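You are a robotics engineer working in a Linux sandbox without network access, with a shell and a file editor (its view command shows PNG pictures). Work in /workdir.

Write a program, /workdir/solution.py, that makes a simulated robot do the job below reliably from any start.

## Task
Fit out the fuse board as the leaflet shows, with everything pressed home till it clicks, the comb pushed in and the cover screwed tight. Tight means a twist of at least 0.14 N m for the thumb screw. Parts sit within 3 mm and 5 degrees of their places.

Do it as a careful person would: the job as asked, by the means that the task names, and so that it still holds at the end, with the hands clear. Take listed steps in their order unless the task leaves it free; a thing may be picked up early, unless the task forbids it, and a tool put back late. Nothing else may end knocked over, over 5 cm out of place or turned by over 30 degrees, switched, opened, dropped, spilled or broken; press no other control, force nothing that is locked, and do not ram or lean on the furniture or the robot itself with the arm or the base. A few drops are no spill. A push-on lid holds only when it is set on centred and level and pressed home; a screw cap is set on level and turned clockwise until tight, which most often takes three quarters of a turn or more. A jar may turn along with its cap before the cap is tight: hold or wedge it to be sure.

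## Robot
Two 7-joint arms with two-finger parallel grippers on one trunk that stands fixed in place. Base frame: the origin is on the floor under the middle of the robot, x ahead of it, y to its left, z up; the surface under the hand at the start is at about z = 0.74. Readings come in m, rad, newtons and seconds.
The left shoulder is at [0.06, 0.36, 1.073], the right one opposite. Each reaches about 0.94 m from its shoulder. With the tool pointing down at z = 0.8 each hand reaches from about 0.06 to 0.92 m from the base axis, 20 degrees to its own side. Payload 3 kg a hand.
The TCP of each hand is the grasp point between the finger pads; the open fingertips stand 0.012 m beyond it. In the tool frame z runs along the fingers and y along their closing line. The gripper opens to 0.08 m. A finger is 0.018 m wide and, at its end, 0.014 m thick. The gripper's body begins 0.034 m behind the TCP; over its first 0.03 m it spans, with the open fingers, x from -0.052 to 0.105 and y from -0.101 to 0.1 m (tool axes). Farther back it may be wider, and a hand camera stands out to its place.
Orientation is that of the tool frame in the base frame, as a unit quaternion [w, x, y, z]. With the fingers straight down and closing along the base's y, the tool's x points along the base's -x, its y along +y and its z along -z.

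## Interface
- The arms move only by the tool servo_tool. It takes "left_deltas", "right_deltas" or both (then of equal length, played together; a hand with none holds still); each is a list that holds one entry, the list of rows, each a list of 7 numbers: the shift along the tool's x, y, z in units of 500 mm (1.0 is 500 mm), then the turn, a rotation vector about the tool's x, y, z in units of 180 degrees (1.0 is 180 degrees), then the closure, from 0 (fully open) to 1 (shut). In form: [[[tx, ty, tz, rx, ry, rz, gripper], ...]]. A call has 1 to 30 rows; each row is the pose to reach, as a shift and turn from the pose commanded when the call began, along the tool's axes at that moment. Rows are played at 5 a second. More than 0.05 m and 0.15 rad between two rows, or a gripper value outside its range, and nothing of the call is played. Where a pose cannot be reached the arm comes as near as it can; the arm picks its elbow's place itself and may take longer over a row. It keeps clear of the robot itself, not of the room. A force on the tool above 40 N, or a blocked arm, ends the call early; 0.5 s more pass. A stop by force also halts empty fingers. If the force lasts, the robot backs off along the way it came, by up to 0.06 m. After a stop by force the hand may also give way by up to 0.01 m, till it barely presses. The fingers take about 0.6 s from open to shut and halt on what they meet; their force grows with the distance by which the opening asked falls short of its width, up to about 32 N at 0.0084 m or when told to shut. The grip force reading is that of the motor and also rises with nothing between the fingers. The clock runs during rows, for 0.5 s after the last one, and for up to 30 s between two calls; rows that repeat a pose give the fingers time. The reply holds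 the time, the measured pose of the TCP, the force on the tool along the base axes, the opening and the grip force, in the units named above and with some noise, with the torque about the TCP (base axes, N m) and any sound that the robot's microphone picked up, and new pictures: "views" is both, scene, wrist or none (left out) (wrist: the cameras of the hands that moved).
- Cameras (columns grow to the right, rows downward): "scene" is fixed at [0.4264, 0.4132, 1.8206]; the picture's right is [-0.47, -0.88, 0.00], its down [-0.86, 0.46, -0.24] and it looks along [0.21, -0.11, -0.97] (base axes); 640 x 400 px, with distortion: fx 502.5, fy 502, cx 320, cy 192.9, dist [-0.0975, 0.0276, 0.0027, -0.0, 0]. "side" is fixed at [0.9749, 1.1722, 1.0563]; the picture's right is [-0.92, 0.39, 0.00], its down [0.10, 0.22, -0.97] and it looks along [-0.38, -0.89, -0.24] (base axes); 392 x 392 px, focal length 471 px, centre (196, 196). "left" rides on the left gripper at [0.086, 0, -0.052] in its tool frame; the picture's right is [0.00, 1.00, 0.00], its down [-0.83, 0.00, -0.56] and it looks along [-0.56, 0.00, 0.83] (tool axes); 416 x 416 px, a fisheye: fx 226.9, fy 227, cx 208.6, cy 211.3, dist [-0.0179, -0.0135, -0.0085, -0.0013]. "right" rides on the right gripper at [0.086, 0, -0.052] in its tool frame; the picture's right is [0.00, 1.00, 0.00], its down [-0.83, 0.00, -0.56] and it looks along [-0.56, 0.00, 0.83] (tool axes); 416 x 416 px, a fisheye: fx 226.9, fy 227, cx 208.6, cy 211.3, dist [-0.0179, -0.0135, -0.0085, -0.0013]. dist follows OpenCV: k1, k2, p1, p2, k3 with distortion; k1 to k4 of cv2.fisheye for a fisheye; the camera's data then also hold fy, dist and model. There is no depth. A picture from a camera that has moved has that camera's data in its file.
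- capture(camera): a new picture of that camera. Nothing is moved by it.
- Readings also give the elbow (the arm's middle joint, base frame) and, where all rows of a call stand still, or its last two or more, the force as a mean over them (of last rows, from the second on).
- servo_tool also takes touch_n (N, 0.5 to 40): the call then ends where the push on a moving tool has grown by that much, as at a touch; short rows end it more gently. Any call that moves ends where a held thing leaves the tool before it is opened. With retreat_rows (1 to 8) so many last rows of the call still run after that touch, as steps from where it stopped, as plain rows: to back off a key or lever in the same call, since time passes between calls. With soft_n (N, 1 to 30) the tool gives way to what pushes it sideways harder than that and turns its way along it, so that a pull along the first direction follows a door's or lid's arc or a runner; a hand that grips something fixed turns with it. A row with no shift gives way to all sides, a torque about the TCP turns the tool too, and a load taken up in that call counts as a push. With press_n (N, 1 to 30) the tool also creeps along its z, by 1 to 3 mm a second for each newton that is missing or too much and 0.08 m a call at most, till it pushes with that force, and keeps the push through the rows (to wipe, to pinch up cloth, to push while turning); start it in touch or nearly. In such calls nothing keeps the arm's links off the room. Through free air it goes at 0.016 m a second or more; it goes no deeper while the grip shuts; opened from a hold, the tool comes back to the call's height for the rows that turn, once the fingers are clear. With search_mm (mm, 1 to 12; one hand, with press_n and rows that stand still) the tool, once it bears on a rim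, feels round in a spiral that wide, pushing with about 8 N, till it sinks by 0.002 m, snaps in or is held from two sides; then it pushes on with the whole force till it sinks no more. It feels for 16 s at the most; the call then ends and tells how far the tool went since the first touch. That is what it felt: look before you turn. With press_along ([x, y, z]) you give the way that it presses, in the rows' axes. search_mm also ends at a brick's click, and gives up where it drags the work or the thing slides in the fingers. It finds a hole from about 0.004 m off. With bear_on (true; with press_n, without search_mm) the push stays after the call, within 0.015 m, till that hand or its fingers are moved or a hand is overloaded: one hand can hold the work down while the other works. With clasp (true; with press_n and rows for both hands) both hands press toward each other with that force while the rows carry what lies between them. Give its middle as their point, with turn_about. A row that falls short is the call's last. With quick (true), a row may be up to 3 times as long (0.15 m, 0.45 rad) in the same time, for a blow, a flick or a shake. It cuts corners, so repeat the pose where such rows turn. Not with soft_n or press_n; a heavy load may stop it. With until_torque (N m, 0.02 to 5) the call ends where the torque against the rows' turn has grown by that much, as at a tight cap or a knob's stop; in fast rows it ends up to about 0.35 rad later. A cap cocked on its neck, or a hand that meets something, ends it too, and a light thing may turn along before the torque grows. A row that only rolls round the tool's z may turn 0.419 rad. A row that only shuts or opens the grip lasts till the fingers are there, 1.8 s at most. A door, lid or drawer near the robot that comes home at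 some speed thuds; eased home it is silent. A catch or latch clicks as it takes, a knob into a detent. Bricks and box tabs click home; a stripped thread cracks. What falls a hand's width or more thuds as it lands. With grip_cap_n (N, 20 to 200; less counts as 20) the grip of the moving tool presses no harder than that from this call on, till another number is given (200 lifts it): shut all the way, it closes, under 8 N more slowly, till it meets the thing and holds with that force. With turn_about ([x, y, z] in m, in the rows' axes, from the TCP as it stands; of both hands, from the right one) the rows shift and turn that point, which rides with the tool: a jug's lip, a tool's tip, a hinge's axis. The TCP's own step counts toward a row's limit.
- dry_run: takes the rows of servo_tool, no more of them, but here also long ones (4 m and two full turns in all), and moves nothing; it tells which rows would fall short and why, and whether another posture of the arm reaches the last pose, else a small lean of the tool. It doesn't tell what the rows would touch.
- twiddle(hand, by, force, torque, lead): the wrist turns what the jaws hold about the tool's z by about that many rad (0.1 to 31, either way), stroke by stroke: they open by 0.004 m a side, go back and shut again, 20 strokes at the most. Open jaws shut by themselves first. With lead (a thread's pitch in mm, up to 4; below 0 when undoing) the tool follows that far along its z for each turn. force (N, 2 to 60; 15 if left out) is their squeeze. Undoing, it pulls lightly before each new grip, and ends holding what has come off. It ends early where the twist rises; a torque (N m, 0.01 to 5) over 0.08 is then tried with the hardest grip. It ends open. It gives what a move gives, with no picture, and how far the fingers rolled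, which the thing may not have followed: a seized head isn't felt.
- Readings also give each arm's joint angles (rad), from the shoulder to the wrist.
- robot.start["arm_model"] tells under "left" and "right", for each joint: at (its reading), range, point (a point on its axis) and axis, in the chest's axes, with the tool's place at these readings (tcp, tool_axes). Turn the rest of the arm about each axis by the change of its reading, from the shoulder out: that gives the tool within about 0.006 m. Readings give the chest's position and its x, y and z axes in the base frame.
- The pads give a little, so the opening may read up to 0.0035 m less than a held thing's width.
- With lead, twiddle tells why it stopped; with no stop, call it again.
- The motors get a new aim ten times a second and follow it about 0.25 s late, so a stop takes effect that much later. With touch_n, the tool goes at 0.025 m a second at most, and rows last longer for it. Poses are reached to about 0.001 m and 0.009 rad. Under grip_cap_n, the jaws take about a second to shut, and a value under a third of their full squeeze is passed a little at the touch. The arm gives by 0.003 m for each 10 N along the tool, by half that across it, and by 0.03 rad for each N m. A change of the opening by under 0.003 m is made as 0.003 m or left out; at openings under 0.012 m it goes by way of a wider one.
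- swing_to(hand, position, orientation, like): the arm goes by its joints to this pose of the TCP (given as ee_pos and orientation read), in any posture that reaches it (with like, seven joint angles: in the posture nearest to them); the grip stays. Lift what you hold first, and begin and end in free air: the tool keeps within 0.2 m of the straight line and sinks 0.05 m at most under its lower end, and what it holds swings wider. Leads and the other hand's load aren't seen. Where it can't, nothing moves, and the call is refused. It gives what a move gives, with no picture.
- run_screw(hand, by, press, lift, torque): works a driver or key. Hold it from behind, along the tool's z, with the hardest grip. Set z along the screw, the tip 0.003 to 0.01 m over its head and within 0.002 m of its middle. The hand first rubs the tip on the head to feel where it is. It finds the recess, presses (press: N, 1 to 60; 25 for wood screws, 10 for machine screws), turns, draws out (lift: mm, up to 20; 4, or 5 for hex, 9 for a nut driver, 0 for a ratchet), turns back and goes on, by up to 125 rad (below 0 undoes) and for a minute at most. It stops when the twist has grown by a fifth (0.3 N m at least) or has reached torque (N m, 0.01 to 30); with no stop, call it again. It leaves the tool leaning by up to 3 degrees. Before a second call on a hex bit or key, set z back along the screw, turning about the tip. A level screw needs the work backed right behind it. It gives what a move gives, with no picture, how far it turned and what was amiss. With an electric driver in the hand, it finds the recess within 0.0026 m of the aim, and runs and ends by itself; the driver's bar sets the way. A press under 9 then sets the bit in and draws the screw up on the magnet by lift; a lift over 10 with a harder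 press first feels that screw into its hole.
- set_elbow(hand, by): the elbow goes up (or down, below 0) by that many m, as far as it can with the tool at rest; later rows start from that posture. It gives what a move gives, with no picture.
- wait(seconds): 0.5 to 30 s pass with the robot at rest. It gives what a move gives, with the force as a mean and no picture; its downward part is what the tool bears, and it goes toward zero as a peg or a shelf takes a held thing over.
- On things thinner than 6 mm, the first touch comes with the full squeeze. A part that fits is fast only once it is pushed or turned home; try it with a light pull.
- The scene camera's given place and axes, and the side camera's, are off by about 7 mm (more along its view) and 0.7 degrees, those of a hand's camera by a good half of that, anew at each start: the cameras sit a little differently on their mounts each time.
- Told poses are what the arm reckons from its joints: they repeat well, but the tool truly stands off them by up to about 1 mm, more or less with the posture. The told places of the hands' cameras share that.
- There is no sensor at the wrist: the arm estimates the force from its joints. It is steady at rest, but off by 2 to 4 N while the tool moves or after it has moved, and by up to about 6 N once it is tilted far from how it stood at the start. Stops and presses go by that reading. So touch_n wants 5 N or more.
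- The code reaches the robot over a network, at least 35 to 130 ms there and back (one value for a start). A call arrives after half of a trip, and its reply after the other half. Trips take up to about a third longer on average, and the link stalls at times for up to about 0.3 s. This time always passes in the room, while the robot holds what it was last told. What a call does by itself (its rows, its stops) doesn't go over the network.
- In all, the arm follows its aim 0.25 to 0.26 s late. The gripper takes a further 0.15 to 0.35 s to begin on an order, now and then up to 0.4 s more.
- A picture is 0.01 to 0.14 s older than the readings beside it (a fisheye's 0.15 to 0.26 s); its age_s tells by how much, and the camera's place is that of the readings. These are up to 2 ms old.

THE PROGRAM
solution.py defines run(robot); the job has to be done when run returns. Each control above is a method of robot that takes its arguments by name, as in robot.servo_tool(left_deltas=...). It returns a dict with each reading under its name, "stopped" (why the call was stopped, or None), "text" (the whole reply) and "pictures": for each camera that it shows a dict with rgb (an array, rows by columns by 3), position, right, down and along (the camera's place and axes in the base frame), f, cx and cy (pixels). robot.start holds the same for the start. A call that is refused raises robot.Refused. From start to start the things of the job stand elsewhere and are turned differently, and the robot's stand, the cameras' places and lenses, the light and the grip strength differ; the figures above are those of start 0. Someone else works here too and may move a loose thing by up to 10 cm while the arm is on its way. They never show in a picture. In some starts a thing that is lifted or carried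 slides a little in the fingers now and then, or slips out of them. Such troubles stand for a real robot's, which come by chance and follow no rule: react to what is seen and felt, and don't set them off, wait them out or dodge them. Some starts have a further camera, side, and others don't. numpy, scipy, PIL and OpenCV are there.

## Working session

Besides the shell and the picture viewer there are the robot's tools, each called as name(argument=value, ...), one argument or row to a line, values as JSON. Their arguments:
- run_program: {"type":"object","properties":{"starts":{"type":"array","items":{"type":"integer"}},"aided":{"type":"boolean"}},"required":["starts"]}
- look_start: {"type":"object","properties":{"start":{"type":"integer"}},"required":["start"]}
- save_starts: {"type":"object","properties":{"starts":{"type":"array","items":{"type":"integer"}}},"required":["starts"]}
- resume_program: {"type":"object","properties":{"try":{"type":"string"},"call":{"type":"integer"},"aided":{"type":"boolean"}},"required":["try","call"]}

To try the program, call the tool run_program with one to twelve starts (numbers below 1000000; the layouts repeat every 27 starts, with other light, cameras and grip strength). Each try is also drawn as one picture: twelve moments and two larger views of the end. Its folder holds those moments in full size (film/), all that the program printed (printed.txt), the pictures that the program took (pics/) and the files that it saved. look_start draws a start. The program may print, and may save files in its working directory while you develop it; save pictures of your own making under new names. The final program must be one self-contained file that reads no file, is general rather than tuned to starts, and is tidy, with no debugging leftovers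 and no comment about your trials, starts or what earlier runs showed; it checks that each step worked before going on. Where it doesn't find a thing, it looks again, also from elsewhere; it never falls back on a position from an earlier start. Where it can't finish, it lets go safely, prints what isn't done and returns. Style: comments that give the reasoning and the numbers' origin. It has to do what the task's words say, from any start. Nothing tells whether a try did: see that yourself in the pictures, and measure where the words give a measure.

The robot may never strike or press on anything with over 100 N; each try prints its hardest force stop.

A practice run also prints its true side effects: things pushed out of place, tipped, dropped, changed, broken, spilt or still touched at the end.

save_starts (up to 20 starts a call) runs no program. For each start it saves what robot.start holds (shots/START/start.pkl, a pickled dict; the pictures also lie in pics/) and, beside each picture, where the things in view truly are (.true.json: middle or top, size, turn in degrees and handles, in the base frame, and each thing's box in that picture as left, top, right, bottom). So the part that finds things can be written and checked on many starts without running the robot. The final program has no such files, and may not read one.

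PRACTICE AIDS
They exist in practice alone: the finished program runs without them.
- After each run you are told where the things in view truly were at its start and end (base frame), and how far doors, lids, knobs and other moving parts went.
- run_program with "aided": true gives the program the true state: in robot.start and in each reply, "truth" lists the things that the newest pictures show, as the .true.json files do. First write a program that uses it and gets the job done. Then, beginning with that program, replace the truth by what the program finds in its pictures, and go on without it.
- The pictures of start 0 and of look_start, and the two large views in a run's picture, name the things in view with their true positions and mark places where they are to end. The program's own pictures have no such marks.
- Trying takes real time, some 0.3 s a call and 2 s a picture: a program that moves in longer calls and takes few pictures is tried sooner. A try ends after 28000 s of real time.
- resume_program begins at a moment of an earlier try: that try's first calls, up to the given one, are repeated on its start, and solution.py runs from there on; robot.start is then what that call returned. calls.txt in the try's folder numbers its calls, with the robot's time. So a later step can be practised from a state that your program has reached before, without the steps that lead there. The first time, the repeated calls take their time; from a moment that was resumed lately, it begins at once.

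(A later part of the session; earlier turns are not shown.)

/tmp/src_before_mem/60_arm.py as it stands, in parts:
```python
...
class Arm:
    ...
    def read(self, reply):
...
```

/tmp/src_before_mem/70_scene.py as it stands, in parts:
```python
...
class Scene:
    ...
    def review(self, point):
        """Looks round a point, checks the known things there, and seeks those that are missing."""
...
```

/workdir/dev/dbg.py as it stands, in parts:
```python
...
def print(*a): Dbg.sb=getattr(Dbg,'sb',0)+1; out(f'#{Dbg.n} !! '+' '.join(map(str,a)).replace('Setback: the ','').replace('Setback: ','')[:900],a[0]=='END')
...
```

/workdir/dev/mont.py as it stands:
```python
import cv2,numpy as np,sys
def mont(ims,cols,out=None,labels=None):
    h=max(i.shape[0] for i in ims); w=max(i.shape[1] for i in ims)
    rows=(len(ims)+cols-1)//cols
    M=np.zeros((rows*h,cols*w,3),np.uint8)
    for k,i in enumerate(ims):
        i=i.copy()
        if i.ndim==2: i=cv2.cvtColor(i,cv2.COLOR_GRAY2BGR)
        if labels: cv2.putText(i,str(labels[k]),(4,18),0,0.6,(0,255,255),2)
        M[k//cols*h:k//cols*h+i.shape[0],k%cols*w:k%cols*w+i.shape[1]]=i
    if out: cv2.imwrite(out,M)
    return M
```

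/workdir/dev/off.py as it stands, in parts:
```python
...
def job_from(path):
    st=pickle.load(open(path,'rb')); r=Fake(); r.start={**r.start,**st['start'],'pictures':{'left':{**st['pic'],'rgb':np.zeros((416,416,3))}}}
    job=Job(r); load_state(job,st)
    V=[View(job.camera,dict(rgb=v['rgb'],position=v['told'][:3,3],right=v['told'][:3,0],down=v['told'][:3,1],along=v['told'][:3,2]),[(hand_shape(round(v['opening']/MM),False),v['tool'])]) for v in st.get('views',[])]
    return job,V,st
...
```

```bash
cd /workdir; sed -n 330,600p src/80_job.py
```

```text
        self.travel(self.above(tool))
        self.look()
        early = self.descend(shift(z=-3 * MM) @ tool, 6) > 8 * MM
        if early and not part.balked:
            part.balked = True
            self.reserved.append((part.shape, T))
            raise Setback(f"something is in the way of the {part.name}")
        T = self.arm.pose @ self.in_hand
        note("set down", part.name, at=mm(T))
        # It tips over onto the face that is nearest to the bench.
        lie = max(part.lies, key=lambda lie: lie[2, :3] @ T[2, :3])
        tilt = Rotation.align_vectors([UP], [T[:3, :3] @ lie[2, :3]])[0].as_matrix()
        self.let_go(on_spot(part.shape, apply(T, part.shape.middle) * (1, 1, 0), pose(turn=tilt) @ T))
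        self.stalls, part.stopovers, part.balked = 0, part.stopovers + 1, False
        # If it is early in two places, the part hangs lower in the fingers than it seems.
        if early or np.trace(tilt) < 2.99:
            part.lose("may have tipped over")

    def insert(self, part, entry):
        """Lowers the held part to `entry`, a pose in the box's frame, and lets it go there."""
        arm, box = self.arm, self.box

        def tool(x, z):
            return box.pose @ shift(x, 0, z) @ entry @ inverse(self.in_hand)

        def proud():
            return apply(arm.pose @ self.in_hand, part.shape.middle)[2] - apply(box.pose @ entry, part.shape.middle)[2]

        fall = apply(box.pose @ entry, part.shape.corners)[:, 2].min() - part.place()[2, 3]
        self.travel(self.above(tool(part.aside * MM, 0)))
        views = []
        for x in (part.aside * MM, 0):
            views.append(self.look())
            if not isinstance(part, Cover):
                self.measure(box, views)
            # On the step to the side it may meet its neighbour a little early, which is a good guide.
            if self.descend(tool(x, part.poise * MM - fall)) > 3 * MM:
                raise self.stall(part)
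        self.descend(tool(0, 0 if fall > 2 * MM else -4 * MM), 6)
        note("lowered", proud=proud() * 1e3, entry=mm(inverse(part.seat) @ entry), at=mm(inverse(part.place()) @ arm.pose @ self.in_hand))
        if proud() > 2.5 * MM:
            self.look()
            arm.feel_round(2.5)
            if isinstance(part, Cover):
                self.look()  # it may have tipped in the fingers instead of sinking
            note("felt", proud=proud() * 1e3, at=mm(inverse(part.place()) @ arm.pose @ self.in_hand))
            if proud() > 2.5 * MM:
                raise self.stall(part)
            if part.aside and not arm.clicked:
                # Feeling round drags the box along, and takes the part along its row.
                self.measure(box, [self.look()])
                self.descend(tool(0, 1.5 * MM))
                self.descend(tool(0, -4 * MM), 6)
        twin = max(part.twins, key=lambda twin: np.trace(inverse(part.seat) @ entry @ twin))
        if part.clicks and apart(entry @ twin, part.seat)[1] < DEG:
            arm.press(PUSH)
            note("pressed", clicked=arm.clicked)
        if isinstance(part, Cover):
            # Feeling round drags the box along; it now stands under the cover.
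            box.pose = shift(*((arm.pose @ self.in_hand)[:3, 3] - part.place()[:3, 3]) * (1, 1, 0)) @ box.pose
        self.let_go(part.place() @ inverse(twin))

    def stall(self, part):
        """Counts a failure to go in. After the second one, the box is looked at from all sides.
        The cover hides the box, so that is set down at once."""
        self.stalls += 1
        if isinstance(part, Cover):
            self.stalls = 2
        elif self.stalls > 1:
            self.box.lose("may not be as it seems")
        return Setback(f"the {part.name} did not go in")

    # Pushing home

    def finish(self, part):
        if isinstance(part, Screw):
            self.tighten(part)
        elif isinstance(part, Comb):
            self.push_comb(part)
        elif isinstance(part, Cover):
            self.check_cover(part)
        elif not self.arm.clicked:
            self.press_home(part)
        part.join_box()
        self.stalls, self.arm.clicked, self.doubted = 0, False, pose()

    def hover(self, tools, opening):
        """Goes above the best of several poses in the box's frame, and returns that one."""
        room = Room([self.leaflet], tight=0.3 * MM)
        costs = [room.cost(opening, self.box.pose @ T) + reach_cost(self, self.box.pose @ T) for T in tools]
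        if min(costs) >= BLOCKER:
            raise NoWay("the hand has no room over the box")
        self.arm.set_opening(opening)
        self.travel(self.above(self.box.pose @ tools[np.argmin(costs)]))
        return tools[np.argmin(costs)]

    def confirm(self, part, T):
        """Looks whether the part is at this pose in the box, and measures both."""
        views = [self.look()]
        part.pose = self.box.pose @ T
        self.measure(self.box, views)
        part.pose = self.box.pose @ T
        self.measure(part, views)
        note("confirm", part.name, offset=mm(part.offset()))
        if not part.is_in_place():
            raise part.lose("is not in its place")

    def press_home(self, part):
        """Presses a part down with the fingertips."""
        arm, box = self.arm, self.box
        height, turn, opening = part.thumb

        def proud():
            return (arm.pose[2, 3] - (box.pose @ tool)[2, 3]) / MM

        T = inverse(box.pose) @ part.pose
        # The fingertips stand 12 mm beyond the TCP.
        tool = self.hover([part.seat @ shift_mm(part.aside / 2, 0, height + 12) @ spin(z=(turn + half) * DEG) @ DOWN
                           for half in (0, 180)], opening * MM)
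        self.confirm(part, T)
        self.descend(shift(z=-5 * MM) @ box.pose @ tool, 6)
        note("touch", tool=mm(inverse(box.pose @ tool) @ arm.pose))
        # If it is felt too high, it stands on the rim of its seat, where a push would do no good.
        if -3 < proud() < part.resting[2] + part.leeway[2]:
            arm.press(PUSH)
        note("fingertips", proud=proud())
        # A part that has clicked unheard lies 1.5 mm lower than one that has not.
        home = arm.clicked or -2 < proud() < (0.5 if part.clicks else 1.5)
        self.rise()
        if not home:
            self.stalls += 1
            raise part.lose("did not go home")

    def push_comb(self, comb):
        """Slides the comb along the ribs till its pins are in the breakers."""
        box = self.box
        T = inverse(box.pose) @ comb.pose
        # One finger goes down behind the comb and the other outside the wall. The hand leans
        # back from the toggles; its finger's outer face is then 34 mm ahead of the TCP.
        tool = self.hover([shift_mm(way(7), -111, 35) @ spin(x=10 * DEG) @ spin(z=half) @ DOWN for half in (0, np.pi)],
                          40 * MM)
        self.confirm(comb, T)
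        if self.descend(box.pose @ tool) > 3 * MM:
            raise comb.lose("is in the finger's way")
        self.descend(box.pose @ shift_mm(y=29) @ tool)
        note("pushed", at=mm(inverse(box.pose @ tool) @ self.arm.pose))
        self.descend(box.pose @ shift_mm(y=23) @ tool)
        self.rise()
        self.confirm(comb, comb.seat)
        if comb.offset()[1, 3] < -1.5 * MM:
            raise Setback("the comb is not fully in")

    def check_cover(self, cover):
        """With the cover counted as a piece of the box, pictures from both ends have to fit it."""
        box, shape = self.box, self.box.shape
        cover.join_box()
        try:
            self.look_at_box()
        except Setback:
            cover.guess = box.guess @ cover.seat
            raise
        finally:
            box.shape, cover.home = shape, False

    # The screws

    def turning_room(self, T):
        """With the box at this pose: the least room of a hand that turns over a corner of it.

        The hand's body sweeps a circle of 108 mm, 118 mm above the bench, that has to miss the
        leaflet. Upright it reaches 0.8 m from the shoulder.
        """
        corners = apply(T, np.array([(x, y, 118) for x, y in CORNERS]) * MM)
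        circle = np.array([spin(z=k * 10 * DEG)[:3, 0] for k in range(36)]) * 108 * MM
        swept = apply(inverse(self.leaflet.pose), (corners[:, None] + circle).reshape(-1, 3))
        reach = np.linalg.norm(corners[:, :2] - self.arm.points[0, :2], axis=1)
        return min(self.leaflet.shape.distances(swept).min(), 0.8 - reach.max())

    def slide_box(self, room):
        """Draws the box the shortest way to where it has this much turning room, or first clears that way."""
        arm, box = self.arm, self.box
        riders = [p for p in self.known() if p.loose and self.is_in_box(p)]
        others = [t for t in self.known(box, *riders)]

        def is_clear(step, relief):
            places = box.pose[:3, 3] + np.linspace(0.5, 1, 4)[:, None] * step[:3, 3]
            return relief.headroom(box.shape, box.pose[:3, :3], places).min() > -MM

        fixed = Relief([(t.shape, t.pose) for t in others if not t.loose or t.shape.radius > 0.1], 3 * MM)
        steps = sorted((shift_mm(x, y) for x, y in itertools.product(range(-150, 151, 5), repeat=2)),
                       key=lambda T: np.linalg.norm(T[:2, 3]))
        step = next((T for T in steps if self.turning_room(T @ box.pose) > room and is_clear(T, fixed)
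                     and self.bench.margin(apply(T @ box.pose, box.shape.corners[:8])).min() > 0), None)
        note("slide", step=None if step is None else mm(step), room=self.turning_room(box.pose) * 1e3)
        if step is None:
            raise Setback("there is no room to move the box")
        self.reserved = [(box.shape, step @ box.pose)]
        for other in others:
            if other.loose and not is_clear(step, Relief([(other.shape, other.pose)], 3 * MM)):
                if (hold := plan(self, other, anywhere(self, other))).grasp is not None:
                    return self.take(other, hold)
        # It is held by the noses of the breakers in the middle or, till they are in, by its front wall.
        filled = any(p.home for p in self.parts if isinstance(p, Breaker) and p.seat[0, 3] > 0)
        place, opening = (shift_mm(z=78.5), 56 * MM) if filled else (shift_mm(75, -93.5, 38), 16 * MM)
        tool = self.hover([place @ spin(z=half) @ DOWN for half in (0, np.pi)], opening)
        self.measure(box, [self.look()])
        if self.descend(box.pose @ tool) > 2 * MM:
            raise box.lose("is not as free as it seemed")
        arm.grip(0)
        start = arm.pose
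        try:
            self.descend(step @ start, 20)
        finally:
            box.pose = arm.pose @ inverse(start) @ box.pose
            box.pose = shift(*box.pose[:2, 3], BENCH) @ spin(z=heading(box.pose))
            for part in riders:
                part.pose = arm.pose @ inverse(start) @ part.pose
            arm.grip(opening)
        self.rise()
        self.look_at_box()

    def tighten(self, screw):
        """Runs a screw down with a light grip, pulls it tight with the hardest, and feels that it is down."""
        arm, box = self.arm, self.box
        top = screw.shape.high[2] / MM

        def to_go():
            return max(0, screw.resting[2] - THREAD_PITCH * screw.turned / (2 * np.pi))

        def tips_at(height):
            """The tool as it stands, with its fingertips so many millimetres above the screw's seat."""
            return shift(z=(box.pose @ screw.seat @ shift_mm(z=height + 12))[2, 3] - arm.pose[2, 3]) @ arm.pose

        def turn(by, torque, force):
            # The hand follows the thread by its force reading, and so creeps up or down in a call.
            # At this height the pads cover the knob, and end 6 mm above the cover.
            if self.descend(tips_at(21 + to_go())) > 2 * MM:
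                raise screw.lose("is in the fingers' way")
            rolled, stopped = arm.twiddle(by, torque, THREAD_PITCH, force)
            screw.turned += rolled
            return stopped

        over = screw.seat @ shift_mm(z=top + 20)
        tool = self.hover([over @ spin(z=angle * DEG) @ DOWN for angle in range(0, 360, 45)], 28 * MM)
        self.confirm(screw, screw.seat @ shift_mm(z=to_go()))
        self.descend(box.pose @ tool)
        stopped = any(turn(25, SNUG, 15) for _ in range(4))
        turn(3, FIRM, 60)
        arm.follow([tips_at(top + 8)])
        arm.grip(0)
        self.descend(tips_at(top - 4), 6)
        proud = apart(arm.pose, tips_at(top))[0]
        note("knob", proud=(arm.pose - tips_at(top))[2, 3] * 1e3, turned=screw.turned)
        self.rise()
        if proud > 2 * MM:
            self.stalls += not stopped  # one that turns freely is not in its thread, and can be taken out
            raise screw.lose("has not gone down")


def run(robot):
    job = Job(robot)
    job.work()
    job.stand_clear()
    left = [part.name for part in job.parts if not part.home]
    print("Not done: " + ", ".join(left) if left else "The fuse board is fitted out.")
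```

```bash
cd /workdir; ls runs/042_start54 | head -20; sed -n 465,486p runs/042_start54/calls.txt | cut -c1-260; cat dev/lg.sh; cat dev/m1.py
```

```text
calls.txt
film
film.png
fit_0038_001.jpg
fit_0040_002.jpg
fit_0042_003.jpg
fit_0049_004.jpg
fit_0049_005.jpg
fit_0051_006.jpg
fit_0051_007.jpg
fit_0057_008.jpg
fit_0057_009.jpg
fit_0064_010.jpg
fit_0066_011.jpg
fit_0072_012.jpg
fit_0072_013.jpg
fit_0074_014.jpg
fit_0074_015.jpg
fit_0080_016.jpg
fit_0080_017.jpg
465 1419.8 s servo_tool
466 1420.0 s capture
467 1421.7 s servo_tool
468 1423.2 s servo_tool
469 1485.2 s twiddle
470 1486.4 s servo_tool
471 1546.8 s twiddle
472 1547.9 s servo_tool
473 1589.9 s twiddle
474 1591.1 s servo_tool
475 1611.5 s twiddle
476 1612.7 s servo_tool
477 1614.3 s servo_tool
478 1615.6 s servo_tool
479 1616.8 s servo_tool
480 1619.2 s servo_tool
481 1619.4 s capture
482 1621.1 s servo_tool
483 1622.7 s servo_tool
484 1656.0 s twiddle
485 1657.1 s servo_tool
486 1677.2 s twiddle
#!/bin/bash
# lg.sh run from to [all]
d=$(ls -d runs/$1* | head -1)
awk -v a=$2 -v b=$3 -v all=$4 '{n=$1; sub("#","",n); if (n+0>=a && n+0<=b && (all!="" || substr($0,1,1)=="#")) print}' $d/log.txt | sed -E 's/np\.float(64|32)\(([^)]*)\)/\2/g; s/array\(//g; s/ +/ /g; s/\[ /[/g; s/-?0\.([] ,])/0\1/g; s/merit=/m/; s/edges=/e/; s/moved=//' | cut -c1-${W:-170}
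def setup(job): pass
```

```bash
cd /workdir; sed -n 1,345p src/50_search.py
```

```text
# --------------------------------------------------------------------------------------
# Finding things. A pose is good when it explains pixels that the known things do not.
# --------------------------------------------------------------------------------------

EDGE = len(PAINTS)  # an edge in the picture is treated like one more paint
FACES = [spin(), spin(x=np.pi), spin(x=np.pi / 2), spin(x=-np.pi / 2), spin(y=np.pi / 2), spin(y=-np.pi / 2)]


def slants(count):
    """Turns that bring evenly spread sides of a thing to the top (a Fibonacci spiral)."""
    return [spin(y=np.arccos(1 - 2 * (k + 0.5) / count)) @ spin(z=2.39996 * k) for k in range(count)]


def look_alikes(shape):
    """The quarter and half turns about its bulk after which a shape fills about the same room."""
    size, middle = shape.high - shape.low, shift(*shape.skin[0].mean(0))
    turns = [face @ spin(z=k * np.pi / 2) for face in FACES for k in range(4)]
    return [middle @ turn @ inverse(middle) for turn in turns
            if np.linalg.norm(abs(turn[:3, :3]) @ size - size) < 0.3 * np.linalg.norm(size)]


def balance(camera, views):
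    """Sets the camera's gains so that the bench's wood, the warmest third of the room, looks usual."""
    rgb = np.concatenate([v.smooth[v.sight()[::2, ::2].ravel() > 1][::3] for v in views])
    colour = tint(rgb)
    lit = colour[:, 2] > np.percentile(colour[:, 2], 25)
    warm = lit & (colour[:, 0] > np.percentile(colour[lit, 0], 65))
    for _ in range(4):
        warm = (abs(colour - np.median(colour[warm], 0)) < (0.08, 0.04, 0.5)).all(1)
    # From high up the hand shades the bench less, and the wood looks a tenth brighter.
    camera.gain = 1.1 * RGB[PAINT["wood"]] / np.median(rgb[warm], 0)


class Layer:
    """One view on the coarse grid, with what the known things should look like in it."""

    def __init__(self, view):
        self.view, self.pose = view, view.pose
        self.eye = self.pose[:3, 3]
        self.match, self.edges = np.float16(view.match()), view.edginess()
        self.fresh = np.ones_like(self.edges)
        self.sight = view.sight()[::2, ::2].ravel()
        fall = np.maximum(-view.camera.grid_rays @ self.pose[2, :3], 1e-3)
        self.depth = np.float32((self.eye[2] - BENCH + 4 * MM) / fall)
        self.explained = np.float32(self.match[PAINT["wood"]])

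    def render(self, shape, T):
        """The depth and the paint that a shape would show at each coarse pixel."""
        return cast([(shape, inverse(self.pose) @ T)], np.zeros(3), self.view.camera.grid_rays)

    def explain(self, shape, T):
        depth, paint = self.render(shape, T)
        near = np.flatnonzero(depth < self.depth)
        printed = np.isin(paint[near], PRINTED)
        self.depth[near], self.explained[near] = depth[near], np.maximum(self.match[paint[near], near], printed)
        # The thing's own edges and print are no sign of another thing.
        index, distance = self.lookup(apply(T, shape.points))
        known = np.zeros((self.view.camera.coarse,) * 2, np.uint8)
        known.flat[np.r_[near[printed], index[distance < self.depth[index] + 6 * MM]]] = 1
        self.fresh[cv2.dilate(known, np.ones((3, 3))).ravel() > 0] = 0.2

    def lookup(self, points):
        """The coarse pixel of each point, and its distance: endless where it is out of sight."""
        camera = self.view.camera
        local = apply(inverse(self.pose).astype(np.float32), points)
        pixels = np.clip(camera.pixels(local) / 2 + 0.5, 0, camera.coarse - 1).astype(np.int32)
        index = pixels[..., 1] * camera.coarse + pixels[..., 0]
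        distance = np.sqrt(np.einsum("...k,...k", local, local))
        return index, np.where(distance < self.sight[index], distance, np.inf)

    def news(self, paint):
        """How much better this paint explains each pixel than the known things do."""
        return self.edges * self.fresh if paint == EDGE else self.match[paint] - 0.7 * self.explained


class Bench:
    """A map of the bench top around the box: where the pictures show wood at its height."""

    STEP, SIZE = 10 * MM, 120

    def __init__(self, search, box):
        size = self.SIZE, self.SIZE
        self.low = box[:2, 3] - self.STEP * self.SIZE / 2
        cells = np.indices(size).reshape(2, -1).T * self.STEP + self.low
        self.points = np.c_[cells, np.full(len(cells), BENCH)]
        wood, bright_wood, seen = np.zeros((3, len(cells)))
        for layer in search.layers:
            index, distance = layer.lookup(self.points)
            shows = distance < np.minimum(layer.depth[index], 0.8)
            # Parts of the floor have the wood's hue, but only half its brightness.
            bright = (tint(layer.view.smooth[index] * layer.view.camera.gain)[:, 2] - 4.2) / 0.3
            wood += shows * layer.match[PAINT["wood"], index]
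            bright_wood += shows * layer.match[PAINT["wood"], index] * bright.clip(0, 1)
            seen += shows
        wood, bright_wood, seen = (a.reshape(size) for a in (wood, bright_wood, seen))
        slopes = np.stack(np.gradient(bright_wood / (seen + 1e-9)), -1) * ndimage.binary_erosion(seen)[..., None]

        def edge(bearing):
            """The line across this bearing where the wood ends most clearly: for how many cells, and how far off."""
            outward = spin(z=bearing * DEG)[:2, 0]
            lines = np.rint((cells - box[:2, 3]) @ outward / self.STEP).astype(int).clip(0)
            drops = np.convolve(np.bincount(lines, -slopes.reshape(-1, 2) @ outward), (0.5, 1, 0.5), "same")
            drops[:15] = 0  # nearer than the box's corners
            return (drops.max(), drops.argmax() * self.STEP) if drops.max() > 15 else (0, 1)

        # The top is a rectangle; a side that shows no edge runs on out of reach.
        edges = np.array([edge(bearing) for bearing in range(360)]).reshape(4, 90, 2)
        yaw = edges[..., 0].sum(0).argmax()
        ahead, behind = edges[:, yaw, 1].reshape(2, 2)
        self.frame = shift(*box[:3, 3]) @ spin(z=yaw * DEG) @ shift(*(ahead - behind) / 2)
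        self.halves = (ahead + behind) / 2
        # What the known things hide is bare once they are gone. Closing takes out splashes of paint.
        bare = ndimage.binary_closing(wood >= 0.55 * seen, iterations=2)
        self.room = np.minimum(ndimage.distance_transform_edt(bare).ravel() * self.STEP, self.margin(self.points))

    def margin(self, points):
        """How far inside the bench's edge each point is."""
        offsets = (points[..., :2] - self.frame[:2, 3]) @ self.frame[:2, :2]
        return (self.halves - abs(offsets)).min(-1)


class Search:
    """Looks for things in a set of pictures, given the (shape, pose) of those already known."""

    def __init__(self, views, known=()):
        self.layers = [Layer(view) for view in views]
        self.known = []
        for shape, T in known:
            self.explain(shape, T)

    def explain(self, shape, T):
        self.known.append((shape, T))
        for layer in self.layers:
            layer.explain(shape, T)

    def nearest(self, shape, T, count=5):
        """The layers that show most of this shape from closest by."""
        points = apply(T, shape.skin[0][:30])
        nearness = np.array([np.mean(1 / layer.lookup(points)[1]) for layer in self.layers])
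        return [self.layers[i] for i in np.argsort(-nearness)[:count] if nearness[i] > 0.7]

    def shows(self, shape, T):
        """Whether at least two of the pictures have a good part of this shape in plain view."""
        points = apply(T, shape.skin[0][:100])
        lookups = [(layer, *layer.lookup(points)) for layer in self.layers]
        return sum(np.mean(distance < np.minimum(layer.depth[index], 0.45)) > 0.6
                   for layer, index, distance in lookups) > 1

    def set_region(self, middle, reach, height, step, floor=BENCH):
        """Lays a grid of voxels over a level square, and notes the pixel at which each one shows."""
        self.low, self.step = np.array([*(middle[:2] - reach), floor]), step
        across, up = (step * np.arange(np.ceil(length / step)) for length in (2 * reach, height))
        self.floor = np.float32(self.low + np.dstack(np.meshgrid(across, across, 0)))
        self.shown = [[np.uint16(layer.lookup(self.floor + np.float32(z * UP))[0]) for z in up]
                      for layer in self.layers]

    def volumes(self, paints, levels, pad):
        """Per paint, the news at each voxel: the mean over the views within 0.65 m, near ones counting more.
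        The grid is cut to so many levels, and gets an empty border."""
        sums = np.zeros((len(paints), levels, *np.add(self.floor.shape[:2], 2 * pad)), np.float32)
        inner = sums[..., pad:-pad, pad:-pad]
        total = np.full(inner.shape[1:], 0.5, np.float32)
        for layer, shown in zip(self.layers, self.shown):
            news = np.float32([layer.news(paint) for paint in paints])
            farthest = np.minimum(layer.depth + self.step, layer.sight).clip(0, 0.65)
            aside = np.square(self.floor[..., :2] - np.float32(layer.eye[:2])).sum(-1)
            for z, index in enumerate(shown[:levels]):
                distance = np.sqrt(aside + np.float32(self.low[2] + z * self.step - layer.eye[2]) ** 2)
                weight = (distance < farthest.take(index)) / distance
                total[z] += weight
                inner[:, z] += weight * news.take(index, 1)
        inner /= total
        return dict(zip(paints, sums))

    def template(self, shape, slant):
        """(paint, weight of each point, points about the shape's middle) for a slanted shape."""
        points, paints, facing = shape.skin
        shows = facing @ slant[2, :3] > -0.5
        shares = np.bincount(paints[shows]) / shows.sum()
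        weights = np.sqrt(shares) * (shares > 0.01)
        groups = [(p, weights[p] / weights.sum(), points[shows & (paints == p)][:int(15 + 50 * shares[p])])
                  for p in np.flatnonzero(weights)]
        # Without air around it, a shape would fit anywhere inside a larger thing of its colour.
        around = shape.points + 2.5 * self.step * unit((shape.points - shape.middle))
        around = around[shape.distances(around).min(0) > self.step]
        groups += [(shares.argmax(), -0.6, around[::len(around) // 50 + 1]),
                   (EDGE, 0.4, shape.points[::len(shape.points) // 50 + 1])]
        return [(p, w / len(points), (points - shape.middle) @ slant[:3, :3].T) for p, w, points in groups]

    def guesses(self, shape, slants, levels, allowed, count, crowd):
        """The best few poses by the voxels' news, for all turns about the vertical."""
        step, found = self.step, []
        templates = [self.template(shape, slant) for slant in slants]
        paints = sorted({group[0] for template in templates for group in template})
        tallest = max(np.ptp(shape.corners @ slant[2, :3]) for slant in slants)
        side, pad = len(self.floor), int(shape.radius / step) + 3
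        volumes = self.volumes(paints, int(tallest / step) + 4 + levels, pad)
        forbidden = np.float32(np.where(allowed(self.floor), 0, -9))
        turns = 18 if len(slants) > 40 else int(np.clip(4 * shape.radius / step, 24, 72))
        for slant, template in zip(slants, templates):
            height = -((shape.corners - shape.middle) @ slant[2, :3]).min()
            for yaw in np.arange(turns) * 2 * np.pi / turns:
                turn = spin(z=yaw)
                score = np.tile(forbidden, (levels, 1, 1))
                for paint, weight, points in template:
                    cells = np.rint((apply(turn, points) + height * UP) / step).astype(int) + (pad, pad, 0)
                    score += weight * sum(volumes[paint][z:z + levels, y:y + side, x:x + side]
                                          for x, y, z in np.maximum(cells, 0).tolist())
                for _ in range(4):
                    z, y, x = np.unravel_index(score.argmax(), score.shape)
                    middle = self.low + step * np.array([x, y, z]) + height * UP
                    found.append((score[z, y, x], shift(*middle) @ turn @ slant @ shift(*-shape.middle)))
                    score[:, max(y - pad // 2, 0):y + pad // 2 + 1, max(x - pad // 2, 0):x + pad // 2 + 1] = -9
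        # No single place may take up all the guesses, and nothing hangs in the air.
        chosen, middles = [], np.zeros((0, 3))
        below = Relief(self.known, step) if levels > 1 else None
        for score, T in sorted(found, key=lambda f: -f[0]):
            middle = apply(T, shape.middle)
            neighbours = (np.linalg.norm(middles - middle, axis=1) < shape.radius).sum()
            if (len(chosen) < count and score > -4 and neighbours < count / crowd
                    and (not below or below.room_at(shape, T) < 2.5 * step)):
                chosen.append(T)
                middles = np.r_[middles, [middle]]
        return chosen

    def colour_gain(self, shape, T):
        """How much of its outline the shape explains anew, and whether its mark fits (0 to 1).

        Small coloured patches tell the parts apart, so they count for more than their area.
        """
        gains, areas = np.zeros((2, len(PAINTS)))
        marked, marks, surroundings = 0.4 * 2, 2, [np.zeros(4)]
        main = np.bincount(shape.skin[1]).argmax()
        for layer in self.nearest(shape, T):
            depth, paint = layer.render(shape, T)
            covered = np.flatnonzero(depth < layer.sight)
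            shown = covered[depth[covered] < layer.depth[covered] + 2 * MM]
            match = layer.match[paint[shown], shown]
            weight = depth[shown]
            areas += np.bincount(paint[covered], depth[covered], len(PAINTS))
            gains += np.bincount(paint[shown], weight * (match - 0.7 * layer.explained[shown]), len(PAINTS))
            # A narrow strip of the mark's colour is blurred into its neighbours, and counts for little.
            patch = np.float32(paint == shape.mark).reshape(layer.view.camera.coarse, -1)
            inner = cv2.blur(patch, (3, 3)).ravel()[shown] ** 4
            marked, marks = marked + inner @ match, marks + inner.sum()
            outline = (depth < layer.sight).reshape(layer.view.camera.coarse, -1).astype(np.uint8)
            ring = (cv2.dilate(outline, np.ones((7, 7))) > cv2.dilate(outline, np.ones((3, 3)))).ravel()
            ring = np.flatnonzero(ring & (layer.sight > 1))
            surroundings.append(np.maximum(layer.match[main, ring] - layer.explained[ring], 0))
        weights = np.sqrt(areas) + 1e-9
        gain = (gains / weights).sum() / weights.sum() - 0.7 * np.concatenate(surroundings).mean()
        return gain, min(1, marked / marks / 0.4)

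    def edge_marks(self, shape, T):
        """For each visible edge point: how well a picture shows it, and whether that is news (both 0 to 1)."""
        marks = [np.zeros((2, 0))]
        for layer in self.nearest(shape, T):
            edges = Edges(layer.view, shape, T, self.known)
            if len(edges.points):
                offset, weight, _ = edges.measure(T, 2)
                marks.append([weight * np.exp(-offset ** 2), layer.fresh[layer.lookup(apply(T, edges.points))[0]]])
        return np.concatenate(marks, 1)

    def edge_support(self, shape, T):
        """The share of the shape's visible edges that the pictures show within a pixel."""
        shown = self.edge_marks(shape, T)[0]
        return shown.sum() / (len(shown) + 5)

    def gap(self, shape, T):
        """How far the shape hangs above the bench and the known things; below zero, how deep it is in them."""
        points = apply(T, shape.points)
        gaps = [points[:, 2].min() - BENCH]
        for other, X in self.known:
            gaps += [other.distances(apply(inverse(X), points)).min(),
                     shape.distances(apply(inverse(T) @ X, other.skin[0])).min()]
        return min(gaps)

    def refine(self, shape, T, slack, reaches=(6, 4, 3, 2, 1.5)):
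        views = [layer.view for layer in self.nearest(shape, T)]
        return fit(shape, T, views, self.known, slack, reaches=reaches)

    def polish(self, shape, T, axes, frame=None):
        """Shifts and turns the shape in ever smaller steps for as long as its colours fit better.

        The axes (0 to 2 shift, 3 to 5 turn) are those of `frame`, as in `fit`.
        """
        best = np.prod(self.colour_gain(shape, T))
        for size in shape.radius * np.array([0.16, 0.08, 0.04, 0.02]):
            for axis, sign in itertools.product(axes * 2, (-1, 1)):
                change = np.eye(6)[axis] * sign * size
                for _ in range(4):
                    pivot = shift(*apply(T, shape.middle)) if frame is None else frame
                    moved = pivot @ pose(change[:3], change[3:] / shape.radius) @ inverse(pivot) @ T
                    gain = np.prod(self.colour_gain(shape, moved))
                    if gain <= best:
                        break
                    best, T = gain, moved
        return T

    def merit(self, shape, T):
        gain, marked = self.colour_gain(shape, T)
        return (gain + self.edge_support(shape, T)) * marked

    def evidence(self, shape, poses):
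        """For comparing poses by their edges. As a share, the support would favour a pose that hides
        its edges. Here each point counts by how far it beats chance, 0.3."""
        marks = [self.edge_marks(shape, T) for T in poses]
        return np.array([(shown - 0.3) @ fresh for shown, fresh in marks]) / (max(m.shape[1] for m in marks) + 5)

    def worths(self, shape, poses):
        """The merits of poses that are to be compared."""
        gains, marked = np.transpose([self.colour_gain(shape, T) for T in poses])
        return (gains + 0.3 + self.evidence(shape, poses)) * marked

    def relocate(self, shape, T):
        """The merit and the pose of a shape that is expected within a few millimetres of T."""
        near = self.refine(shape, T, LYING)
        if self.edge_support(shape, near) < 0.5:
            far = self.refine(shape, T, LYING, (16, 12, 9, 6, 4, 3, 2, 1.5))
            near = max(near, far, key=lambda X: self.edge_support(shape, X))
        return self.merit(shape, near), near

    def find(self, shape, slants, allowed, levels=1, count=4):
        """The merit and the pose of the best place for this shape, of so many guesses that are fitted.

        With one level it lies on the region's floor; with more, it may be up to that many voxels above.
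        """
        guesses = self.guesses(shape, slants, levels, allowed, 40 * min(levels, 3), 4 if levels == 1 else 2)
        guesses.sort(key=lambda T: -np.prod(self.colour_gain(shape, T)))
        slack, axes = (LYING, [0, 1, 5]) if levels == 1 else (LOOSE, [0, 1, 2, 3, 4, 5])

        def fitted(poses):
            return [T for T in (self.refine(shape, T, slack) for T in poses) if allowed(apply(T, shape.middle))]

        found = [pose()] + fitted(guesses[:count])
        if max(self.merit(shape, T) for T in found) < 1:
            # In doubt, the first guesses get a better fit, and the best one of each other place its chance.
            middles = np.array([apply(T, shape.middle) for T in guesses])
            elsewhere = [T for k, T in enumerate(guesses)
                         if k >= count and np.linalg.norm(middles[:k] - middles[k], axis=1).min() > shape.radius]
            found += fitted([self.polish(shape, T, axes) for T in guesses[:2]] + elsewhere[:4])
        T = found[self.worths(shape, found).argmax()]
        return self.merit(shape, T), T
```

```bash
cd /workdir; W=400 dev/lg.sh 042_start54 473 486 all; cat dev/dbg.py | head -70
```

```text
 473 twidd l t1590 by=25 torque=0.2 lead=0.7 force=15 p[516.1 254.6 821.9] f[1.9 -4.5 1. ] o30.8 j[0.4 -0.3 -1.2] ['fingers rolled: 4.555', 'strokes: 5', 'stopped: the twist at the wrist rose to the torque asked for']
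 474 servo l t1591 touch_n=8 p[516.1 254.6 821.9] f[2. -4.4 1. ] o30.8 j[0.4 -0.3 -1.2] 
 475 twidd l t1612 by=3 torque=0.4 lead=0.7 force=60 p[516.1 254.3 822.4] f[0.4 -3.4 1.2] o29.8 j[0.6 -0.4 -2. ] ['fingers rolled: 3.002', 'strokes: 3']
 476 servo l t1613 p[515.9 254.3 840 ] f[1.7 -4.2 2.6] o29.8 j[0.6 -0.4 -2.1] 
 477 servo l t1614 p[515.9 254.2 839.9] f[1.7 -4.3 2.5] o0.0 j[0.6 -0.4 -2.1] 
 478 servo l t1616 touch_n=6 p[516. 254. 833.4] f[-0.4 -5.6 3.8] o8.8 j[0.6 -0.4 -2.1] ['row 2 : the force on the tool passed its limit at 40 N (the readings are from after the ']
#478 !! stopped in row 2 (left hand): the force on the tool passed its limit at 40 N (the readings are from after the stop); the commanded pose is now the measured one
 479 servo l t1617 p[515.9 254.2 849.3] f[0.1 -3.7 1.2] o0.0 j[0.6 -0.3 -2.1] 
 480 servo l t1619 p[517.6 255.7 850.4] f[2.2 -4.6 2. ] o28.1 j[0.6 -0.3 -2. ] 
#481 measure box m1.41 e0.57 [0.8 -0.1 0 0 0 0.2]
#481 newest m1.41 e0.57 sees=1
#481 measure thumb screw 3 m1.18 e0.68 [1. 0 0 0 0 10.6]
#481 newest m1.18 e0.68 sees=1
#481 confirm thumb screw 3 offset=[1. 0 0 0 0 10.6]
 482 servo l t1621 touch_n=8 p[516.1 255.5 839.9] f[0.5 -4.9 1.7] o28.1 j[0.6 -0.3 -2. ] 
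 483 servo l t1623 touch_n=8 p[516.2 255.6 822.4] f[1.4 -3.4 1.5] o28.1 j[0.5 -0.4 -2. ] 
 484 twidd l t1656 by=25 torque=0.2 lead=0.7 force=15 p[516.4 255.8 822.5] f[0.7 -3.7 1.2] o30.8 j[0.4 -0.3 -1.2] ['fingers rolled: 1.833', 'strokes: 5', 'stopped: the twist at the wrist rose to the torque asked for']
 485 servo l t1657 touch_n=8 p[516.4 255.8 822.5] f[0.7 -3.6 1.3] o30.8 j[0.4 -0.3 -1.2] 
 486 twidd l t1677 by=3 torque=0.4 lead=0.7 force=60 p[516.1 255.6 822.7] f[0 -3.8 0.8] o29.8 j[0.6 -0.5 -2. ] ['fingers rolled: 3.002', 'strokes: 3']

# ---- development only
import pickle, time, traceback, base64, zlib, builtins
np.set_printoptions(precision=1, suppress=True, linewidth=220)
class Dbg: robot=None; truth=[]; n=0; k=0; clock=0; log=None; t0=time.time(); snaps=True; part=''
def mm(T): return np.r_[T[:3,3]*1e3, turn_of(T)/DEG].round(1)
def out(line,show=False):
    if Dbg.log is None: Dbg.log=open('log.txt','w')
    Dbg.log.write(line+'\n'); Dbg.log.flush()
    if show: builtins.print(line)
def print(*a): Dbg.sb=getattr(Dbg,'sb',0)+1; out(f'#{Dbg.n} !! '+' '.join(map(str,a)).replace('Setback: the ','').replace('Setback: ','')[:900],a[0]=='END')
def note(*a,show=False,save=None,**k):
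    out(f'#{Dbg.n} '+' '.join(map(str,a))+' '+' '.join(f'{n}={round(float(v),2) if isinstance(v,(float,np.floating)) else v}' for n,v in k.items()),show)
    if save: save_state(save,str(sum(p.home for p in save.parts)))
def snap(views,shape,T,others=(),count=1,k=2):
    for view in views[-count:]:
        im=cv2.resize(view.rgb[...,::-1].astype(np.uint8),None,fx=k,fy=k,interpolation=cv2.INTER_CUBIC)
        e=Edges(view,shape,T,others)
        if len(e.points):
            o,w,_=e.measure(T,2)
            for p,oo,ww in zip(view.camera.pixels(apply(inverse(view.pose)@T,e.points)),o,w):
                cv2.circle(im,tuple(int(x) for x in ((p+.5)*k-.5)*8),5,(0,255,0) if ww>.2 and abs(oo)<1 else (255,0,255),-1,cv2.LINE_AA,3)
        Dbg.k+=1; cv2.imwrite(f'fit_{Dbg.n:04d}_{Dbg.k:03d}.jpg',im[::-1,::-1],[cv2.IMWRITE_JPEG_QUALITY,85])
def keep(job,views,point):
    st=state_of(job); st['views']=[dict(rgb=v.rgb.astype(np.uint8),told=v.told,tool=v.body[0][1],opening=job.arm.opening) for v in views]; st['point']=point; st['truth']=Dbg.truth
    pickle.dump(st,open(f'review_{Dbg.n:04d}.pkl','wb'))
class Spy:
    def __init__(s,robot): s.r=robot; s.start=robot.start; s.Refused=robot.Refused; Dbg.truth=robot.start.get('truth',[])
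    def __getattr__(s,name):
        f=getattr(s.r,name)
        def call(**k):
            r=f(**k); Dbg.n+=1
            if r.get('pictures') and 'truth' in r: Dbg.truth=r['truth']
            if 'clock' in r:
                Dbg.clock=r['clock']
                side='right' if 'right_deltas' in k or k.get('hand')=='right' else 'left'
                extra=[l[:150] for l in r['text'].split('\n') if l and not l.startswith(('left_','right_','chest','left j','right j','clock','stops so far'))]
                extra=[l.replace('the force on the tool changed by as much as was asked','TOUCH')[:(36 if 'changed by' in l else 110)].replace('stopped in row','row').replace('(left hand)','') for l in extra]
                out(f"   {Dbg.n} {name[:5]} {side[0]} t{r['clock']:.0f} {' '.join(f'{a}={b}' for a,b in k.items() if 'deltas' not in a and a not in ('press_along','hand','soft_n'))} p{np.array(r[side+'_ee_pos'])*1e3} f{np.array(r.get(side+'_mean force',r[side+'_force']))} o{r[side+'_opening']*1e3:.1f} j{np.array(r[side+'_joint angles'])[[2,4,6]]} {extra or ''}")
            return r
        return call
def state_of(job):
    return dict(start={k:v for k,v in job.robot.start.items() if k in ('arm_model','chest position','chest axes')},pic={k:v for k,v in job.robot.start['pictures']['left'].items() if k in ('f','fy','cx','cy','dist')},n=Dbg.n,err=job.camera.error,gain=job.camera.gain,bench=None if job.bench is None else dict(job.bench.__dict__),
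      things=[(t.pose,t.guess,getattr(t,'home',None)) for t in (job.box,job.leaflet,job.rack,*job.parts)],closure=job.arm.closure,held=job.parts.index(job.held) if job.held else None,in_hand=job.in_hand,lent=job.parts.index(job.lent) if job.lent else None,in_helper=job.in_helper)
def save_state(job,name):
    pickle.dump(state_of(job),open(f'state_{name}.pkl','wb')); note('STATE',name,real=time.time()-Dbg.t0)
def load_state(job,st):
    Dbg.n=st['n']; job.camera.error=st['err']; job.camera.gain=st['gain']; job.arm.closure=st['closure']
    job.bench=Bench.__new__(Bench); job.bench.__dict__.update(st['bench'])
    for t,(T,l,h) in zip((job.box,job.leaflet,job.rack,*job.parts),st['things']):
        t.pose,t.guess=T,(l if np.ndim(l)!=1 else shift(*(l-t.shape.middle)))
        if h: t.join_box()
    if st['held'] is not None: job.held,job.in_hand=job.parts[st['held']],st['in_hand']
def make_job(robot):
    spy=Spy(robot); st=pickle.loads(zlib.decompress(base64.b64decode(STATE))) if STATE else None
    if st: spy.start={**robot.start,**st['start'],'pictures':{'left':{**st['pic'],'rgb':np.zeros((416,416,3))}}}
    job=Job(spy)
    if st: load_state(job,st)
    return job
def run(robot):
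    job=make_job(robot)
    try:
        setup(job); job.work(); job.stand_clear()
    except KeyboardInterrupt: print('END','cut OK',f'real {time.time()-Dbg.t0:.0f} setbacks',getattr(Dbg,'sb',0)); return
    except Exception: print(traceback.format_exc()[-900:].replace('\n',' | '))
    left=[p.name for p in job.parts if not p.home]
    print('END', left[:1], f'real {time.time()-Dbg.t0:.0f} setbacks',getattr(Dbg,'sb',0))
```

```bash
cd /workdir; cp -r src /tmp/src_ctx_f; cat > /tmp/s45.py <<'E'
exec(open('/workdir/dev/off.py').read())
VERBOSE=True
for f in sys.argv[1:]:
    t=time.time()
    job,V,st=job_from(f)
    job.look_round=lambda p:V
    print(f,len(V),st['point']*1e3)
    job.review(st['point'])
    print('time',time.time()-t)
E
export OMP_NUM_THREADS=1 OPENBLAS_NUM_THREADS=1
ls runs/042_start45/review_*; W=200 dev/lg.sh 042_start45 135 215; for n in 0150 0160 0172 0193; do python /tmp/s45.py runs/042_start45/review_$n.pkl > /tmp/o$n.txt & done; wait; grep -h -E "seek|time|pkl" /tmp/o01*.txt | cut -c1-200
```

```text
runs/042_start45/review_0150.pkl
runs/042_start45/review_0160.pkl
runs/042_start45/review_0172.pkl
runs/042_start45/review_0182.pkl
runs/042_start45/review_0193.pkl
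runs/042_start45/review_0203.pkl
runs/042_start45/review_0213.pkl
runs/042_start45/review_0222.pkl
runs/042_start45/review_0233.pkl
runs/042_start45/review_0347.pkl
runs/042_start45/review_0441.pkl
runs/042_start45/review_0457.pkl
runs/042_start45/review_0491.pkl
runs/042_start45/review_0637.pkl
#135 measure main switch m1.39 e0.78 [-0.3 -0.3 0 0 0 -0.3]
#135 newest m1.39 e0.78 sees=1
#137 measure main switch m1.34 e0.76 [0 -0.1 0 0 0 0 ]
#137 newest m1.29 e0.73 sees=1
#139 gripped left opening=44.7 width=44.85 force=[-2.2 1.3 0.9]
#141 !! part has slipped out of the fingers
#150 review residual current switch m1.62
#150 review yellow breaker 5 m1.41
#150 review blue breaker 6 m1.2
#150 review green breaker 10 m1.55
#150 seek main switch found=[(0.91, [409.0, 129.7, 866.4, -122.5, 40.9, 89.5])]
#151 plan main switch hold=(10.6, [-10.5, 0 , 63.8, 0 , 72.7, 0 ]), 59, 0, None)
#154 measure main switch m-0.47 e0.04 [0.1 -0.5 -0.3 -3. -0.1 -0.9]
#154 newest m-0.47 e0.04 sees=1
#154 !! main switch is not where it was
#160 review blue breaker 6 m1.36
#160 review grey breaker 7 m1.35
#160 review grey breaker 8 m1.31
#160 seek main switch found=[(0.86, [601.2, -31.9, 821.0, 47.4, -172.1, -18.6])]
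#161 plan main switch hold=(9.3, [0 , 0 , 19.9, 9.1, 9.1, -89.7]), 49, 0, None)
#164 measure main switch m0.04 e0.11 [-0.4 4.4 0.9 -0.3 1.5 -7.2]
#164 newest m0.04 e0.11 sees=1
#164 !! main switch is not where it was
#172 review residual current switch m1.54
#172 review yellow breaker 5 m1.52
#172 review blue breaker 6 m1.36
#172 review grey breaker 7 m1.21
#172 review grey breaker 8 m1.31
#172 review green breaker 10 m1.54
#172 seek main switch found=[(0.95, [455.2, 160.0, 884.1, 116.5, 11.8, -82.2])]
#173 plan main switch hold=(11.8, [-10.5, 39.2, 24.6, -55.9, 86.9, -86.9]), 63, 0, None)
#175 measure main switch m-0.02 e0.09 [0.8 1.6 -0.5 2.2 -1. 0.5]
#175 newest m-0.02 e0.09 sees=1
#175 !! main switch is not where it was
#182 review residual current switch m1.22
#182 review yellow breaker 5 m1.34
#182 review blue breaker 6 m1.31
#182 review grey breaker 7 m1.28
#182 review grey breaker 8 m1.24
#182 review comb m1.35
#182 seek main switch found=[(1.12, [624.1, -64.8, 750.8, -15.4, 32.0, 47.8])]
#182 plan main switch hold=(9.9, [-24. , 0 , 63.8, 166.6, 0 , 68. ]), 59, 0, None)
#182 drag main switch tool=[617. -47.5 821.3 162.8 76.8 0 ] step=[-34.8 -3.4 0 ] room=4.0
#193 review residual current switch m1.61
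#193 review yellow breaker 5 m1.44
#193 review blue breaker 6 m1.24
#193 review grey breaker 7 m1.12
#193 review grey breaker 8 m1.26
#193 review green breaker 10 m1.49
#193 seek main switch found=[(0.9, [427.2, 134.2, 869.1, -124.9, 38.6, 92.1])]
#194 plan main switch hold=(10.6, [-10.5, 0 , 63.8, 0 , 72.8, 0 ]), 59, 0, None)
#197 measure main switch m-0.43 e0.07 [0.5 1.8 -1.5 6.1 0 1.9]
#197 newest m-0.43 e0.07 sees=1
#197 !! main switch is not where it was
#203 review blue breaker 6 m1.33
#203 review grey breaker 7 m1.34
#203 review grey breaker 8 m1.31
#203 review comb m1.38
#203 seek main switch found=[(0.91, [616.9, -42.0, 815.3, 77.4, -162.5, 0.0])]
#203 plan main switch hold=(9.0, [0 , 0 , 27.4, 0 , 0 , 90 ]), 49, 0, None)
#205 measure main switch m0.52 e0.11 [-5.3 -1.2 0 0 0 -1.8]
#205 newest m0.52 e0.11 sees=1
#205 !! main switch is not where it was
#213 review residual current switch m1.57
#213 review yellow breaker 5 m1.43
#213 review blue breaker 6 m1.3
#213 review grey breaker 7 m1.15
#213 review green breaker 10 m1.54
#213 seek main switch found=[(0.9, [416.3, 165.3, 861.8, -27.3, -104.0, -16.2])]
#213 plan main switch hold=(10.6, [10.5, 0 , 63.8, 0 , -73. , 0 ]), 59, 0, None)
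#215 measure main switch m-0.0 e0.13 [-1.6 -1.8 -4.9 -4.1 0.2 1.2]
#215 newest m-0.0 e0.13 sees=1
#215 !! main switch is not where it was
runs/042_start45/review_0150.pkl 3 [622.7 -62.2 846.8]
#150 seek main switch found=[(1.34, [624.1, -63.9, 750.2, -38.2, -18.1, -125.7])]
time 30.416325092315674
runs/042_start45/review_0160.pkl 3 [380.7 151.8 855.2]
#160 seek main switch found=[(0.86, [601.2, -31.9, 821.0, 47.4, -172.1, -18.6])]
time 29.8490309715271
runs/042_start45/review_0172.pkl 3 [598.8 -24.5 784.2]
#172 seek main switch found=[(0.95, [455.2, 160.0, 884.1, 116.5, 11.8, -82.2])]
time 29.556119441986084
runs/042_start45/review_0193.pkl 3 [602.9 -51.8 781.9]
#193 seek main switch found=[(0.9, [427.2, 134.2, 869.1, -124.9, 38.6, 92.1])]
time 29.468085765838623
```

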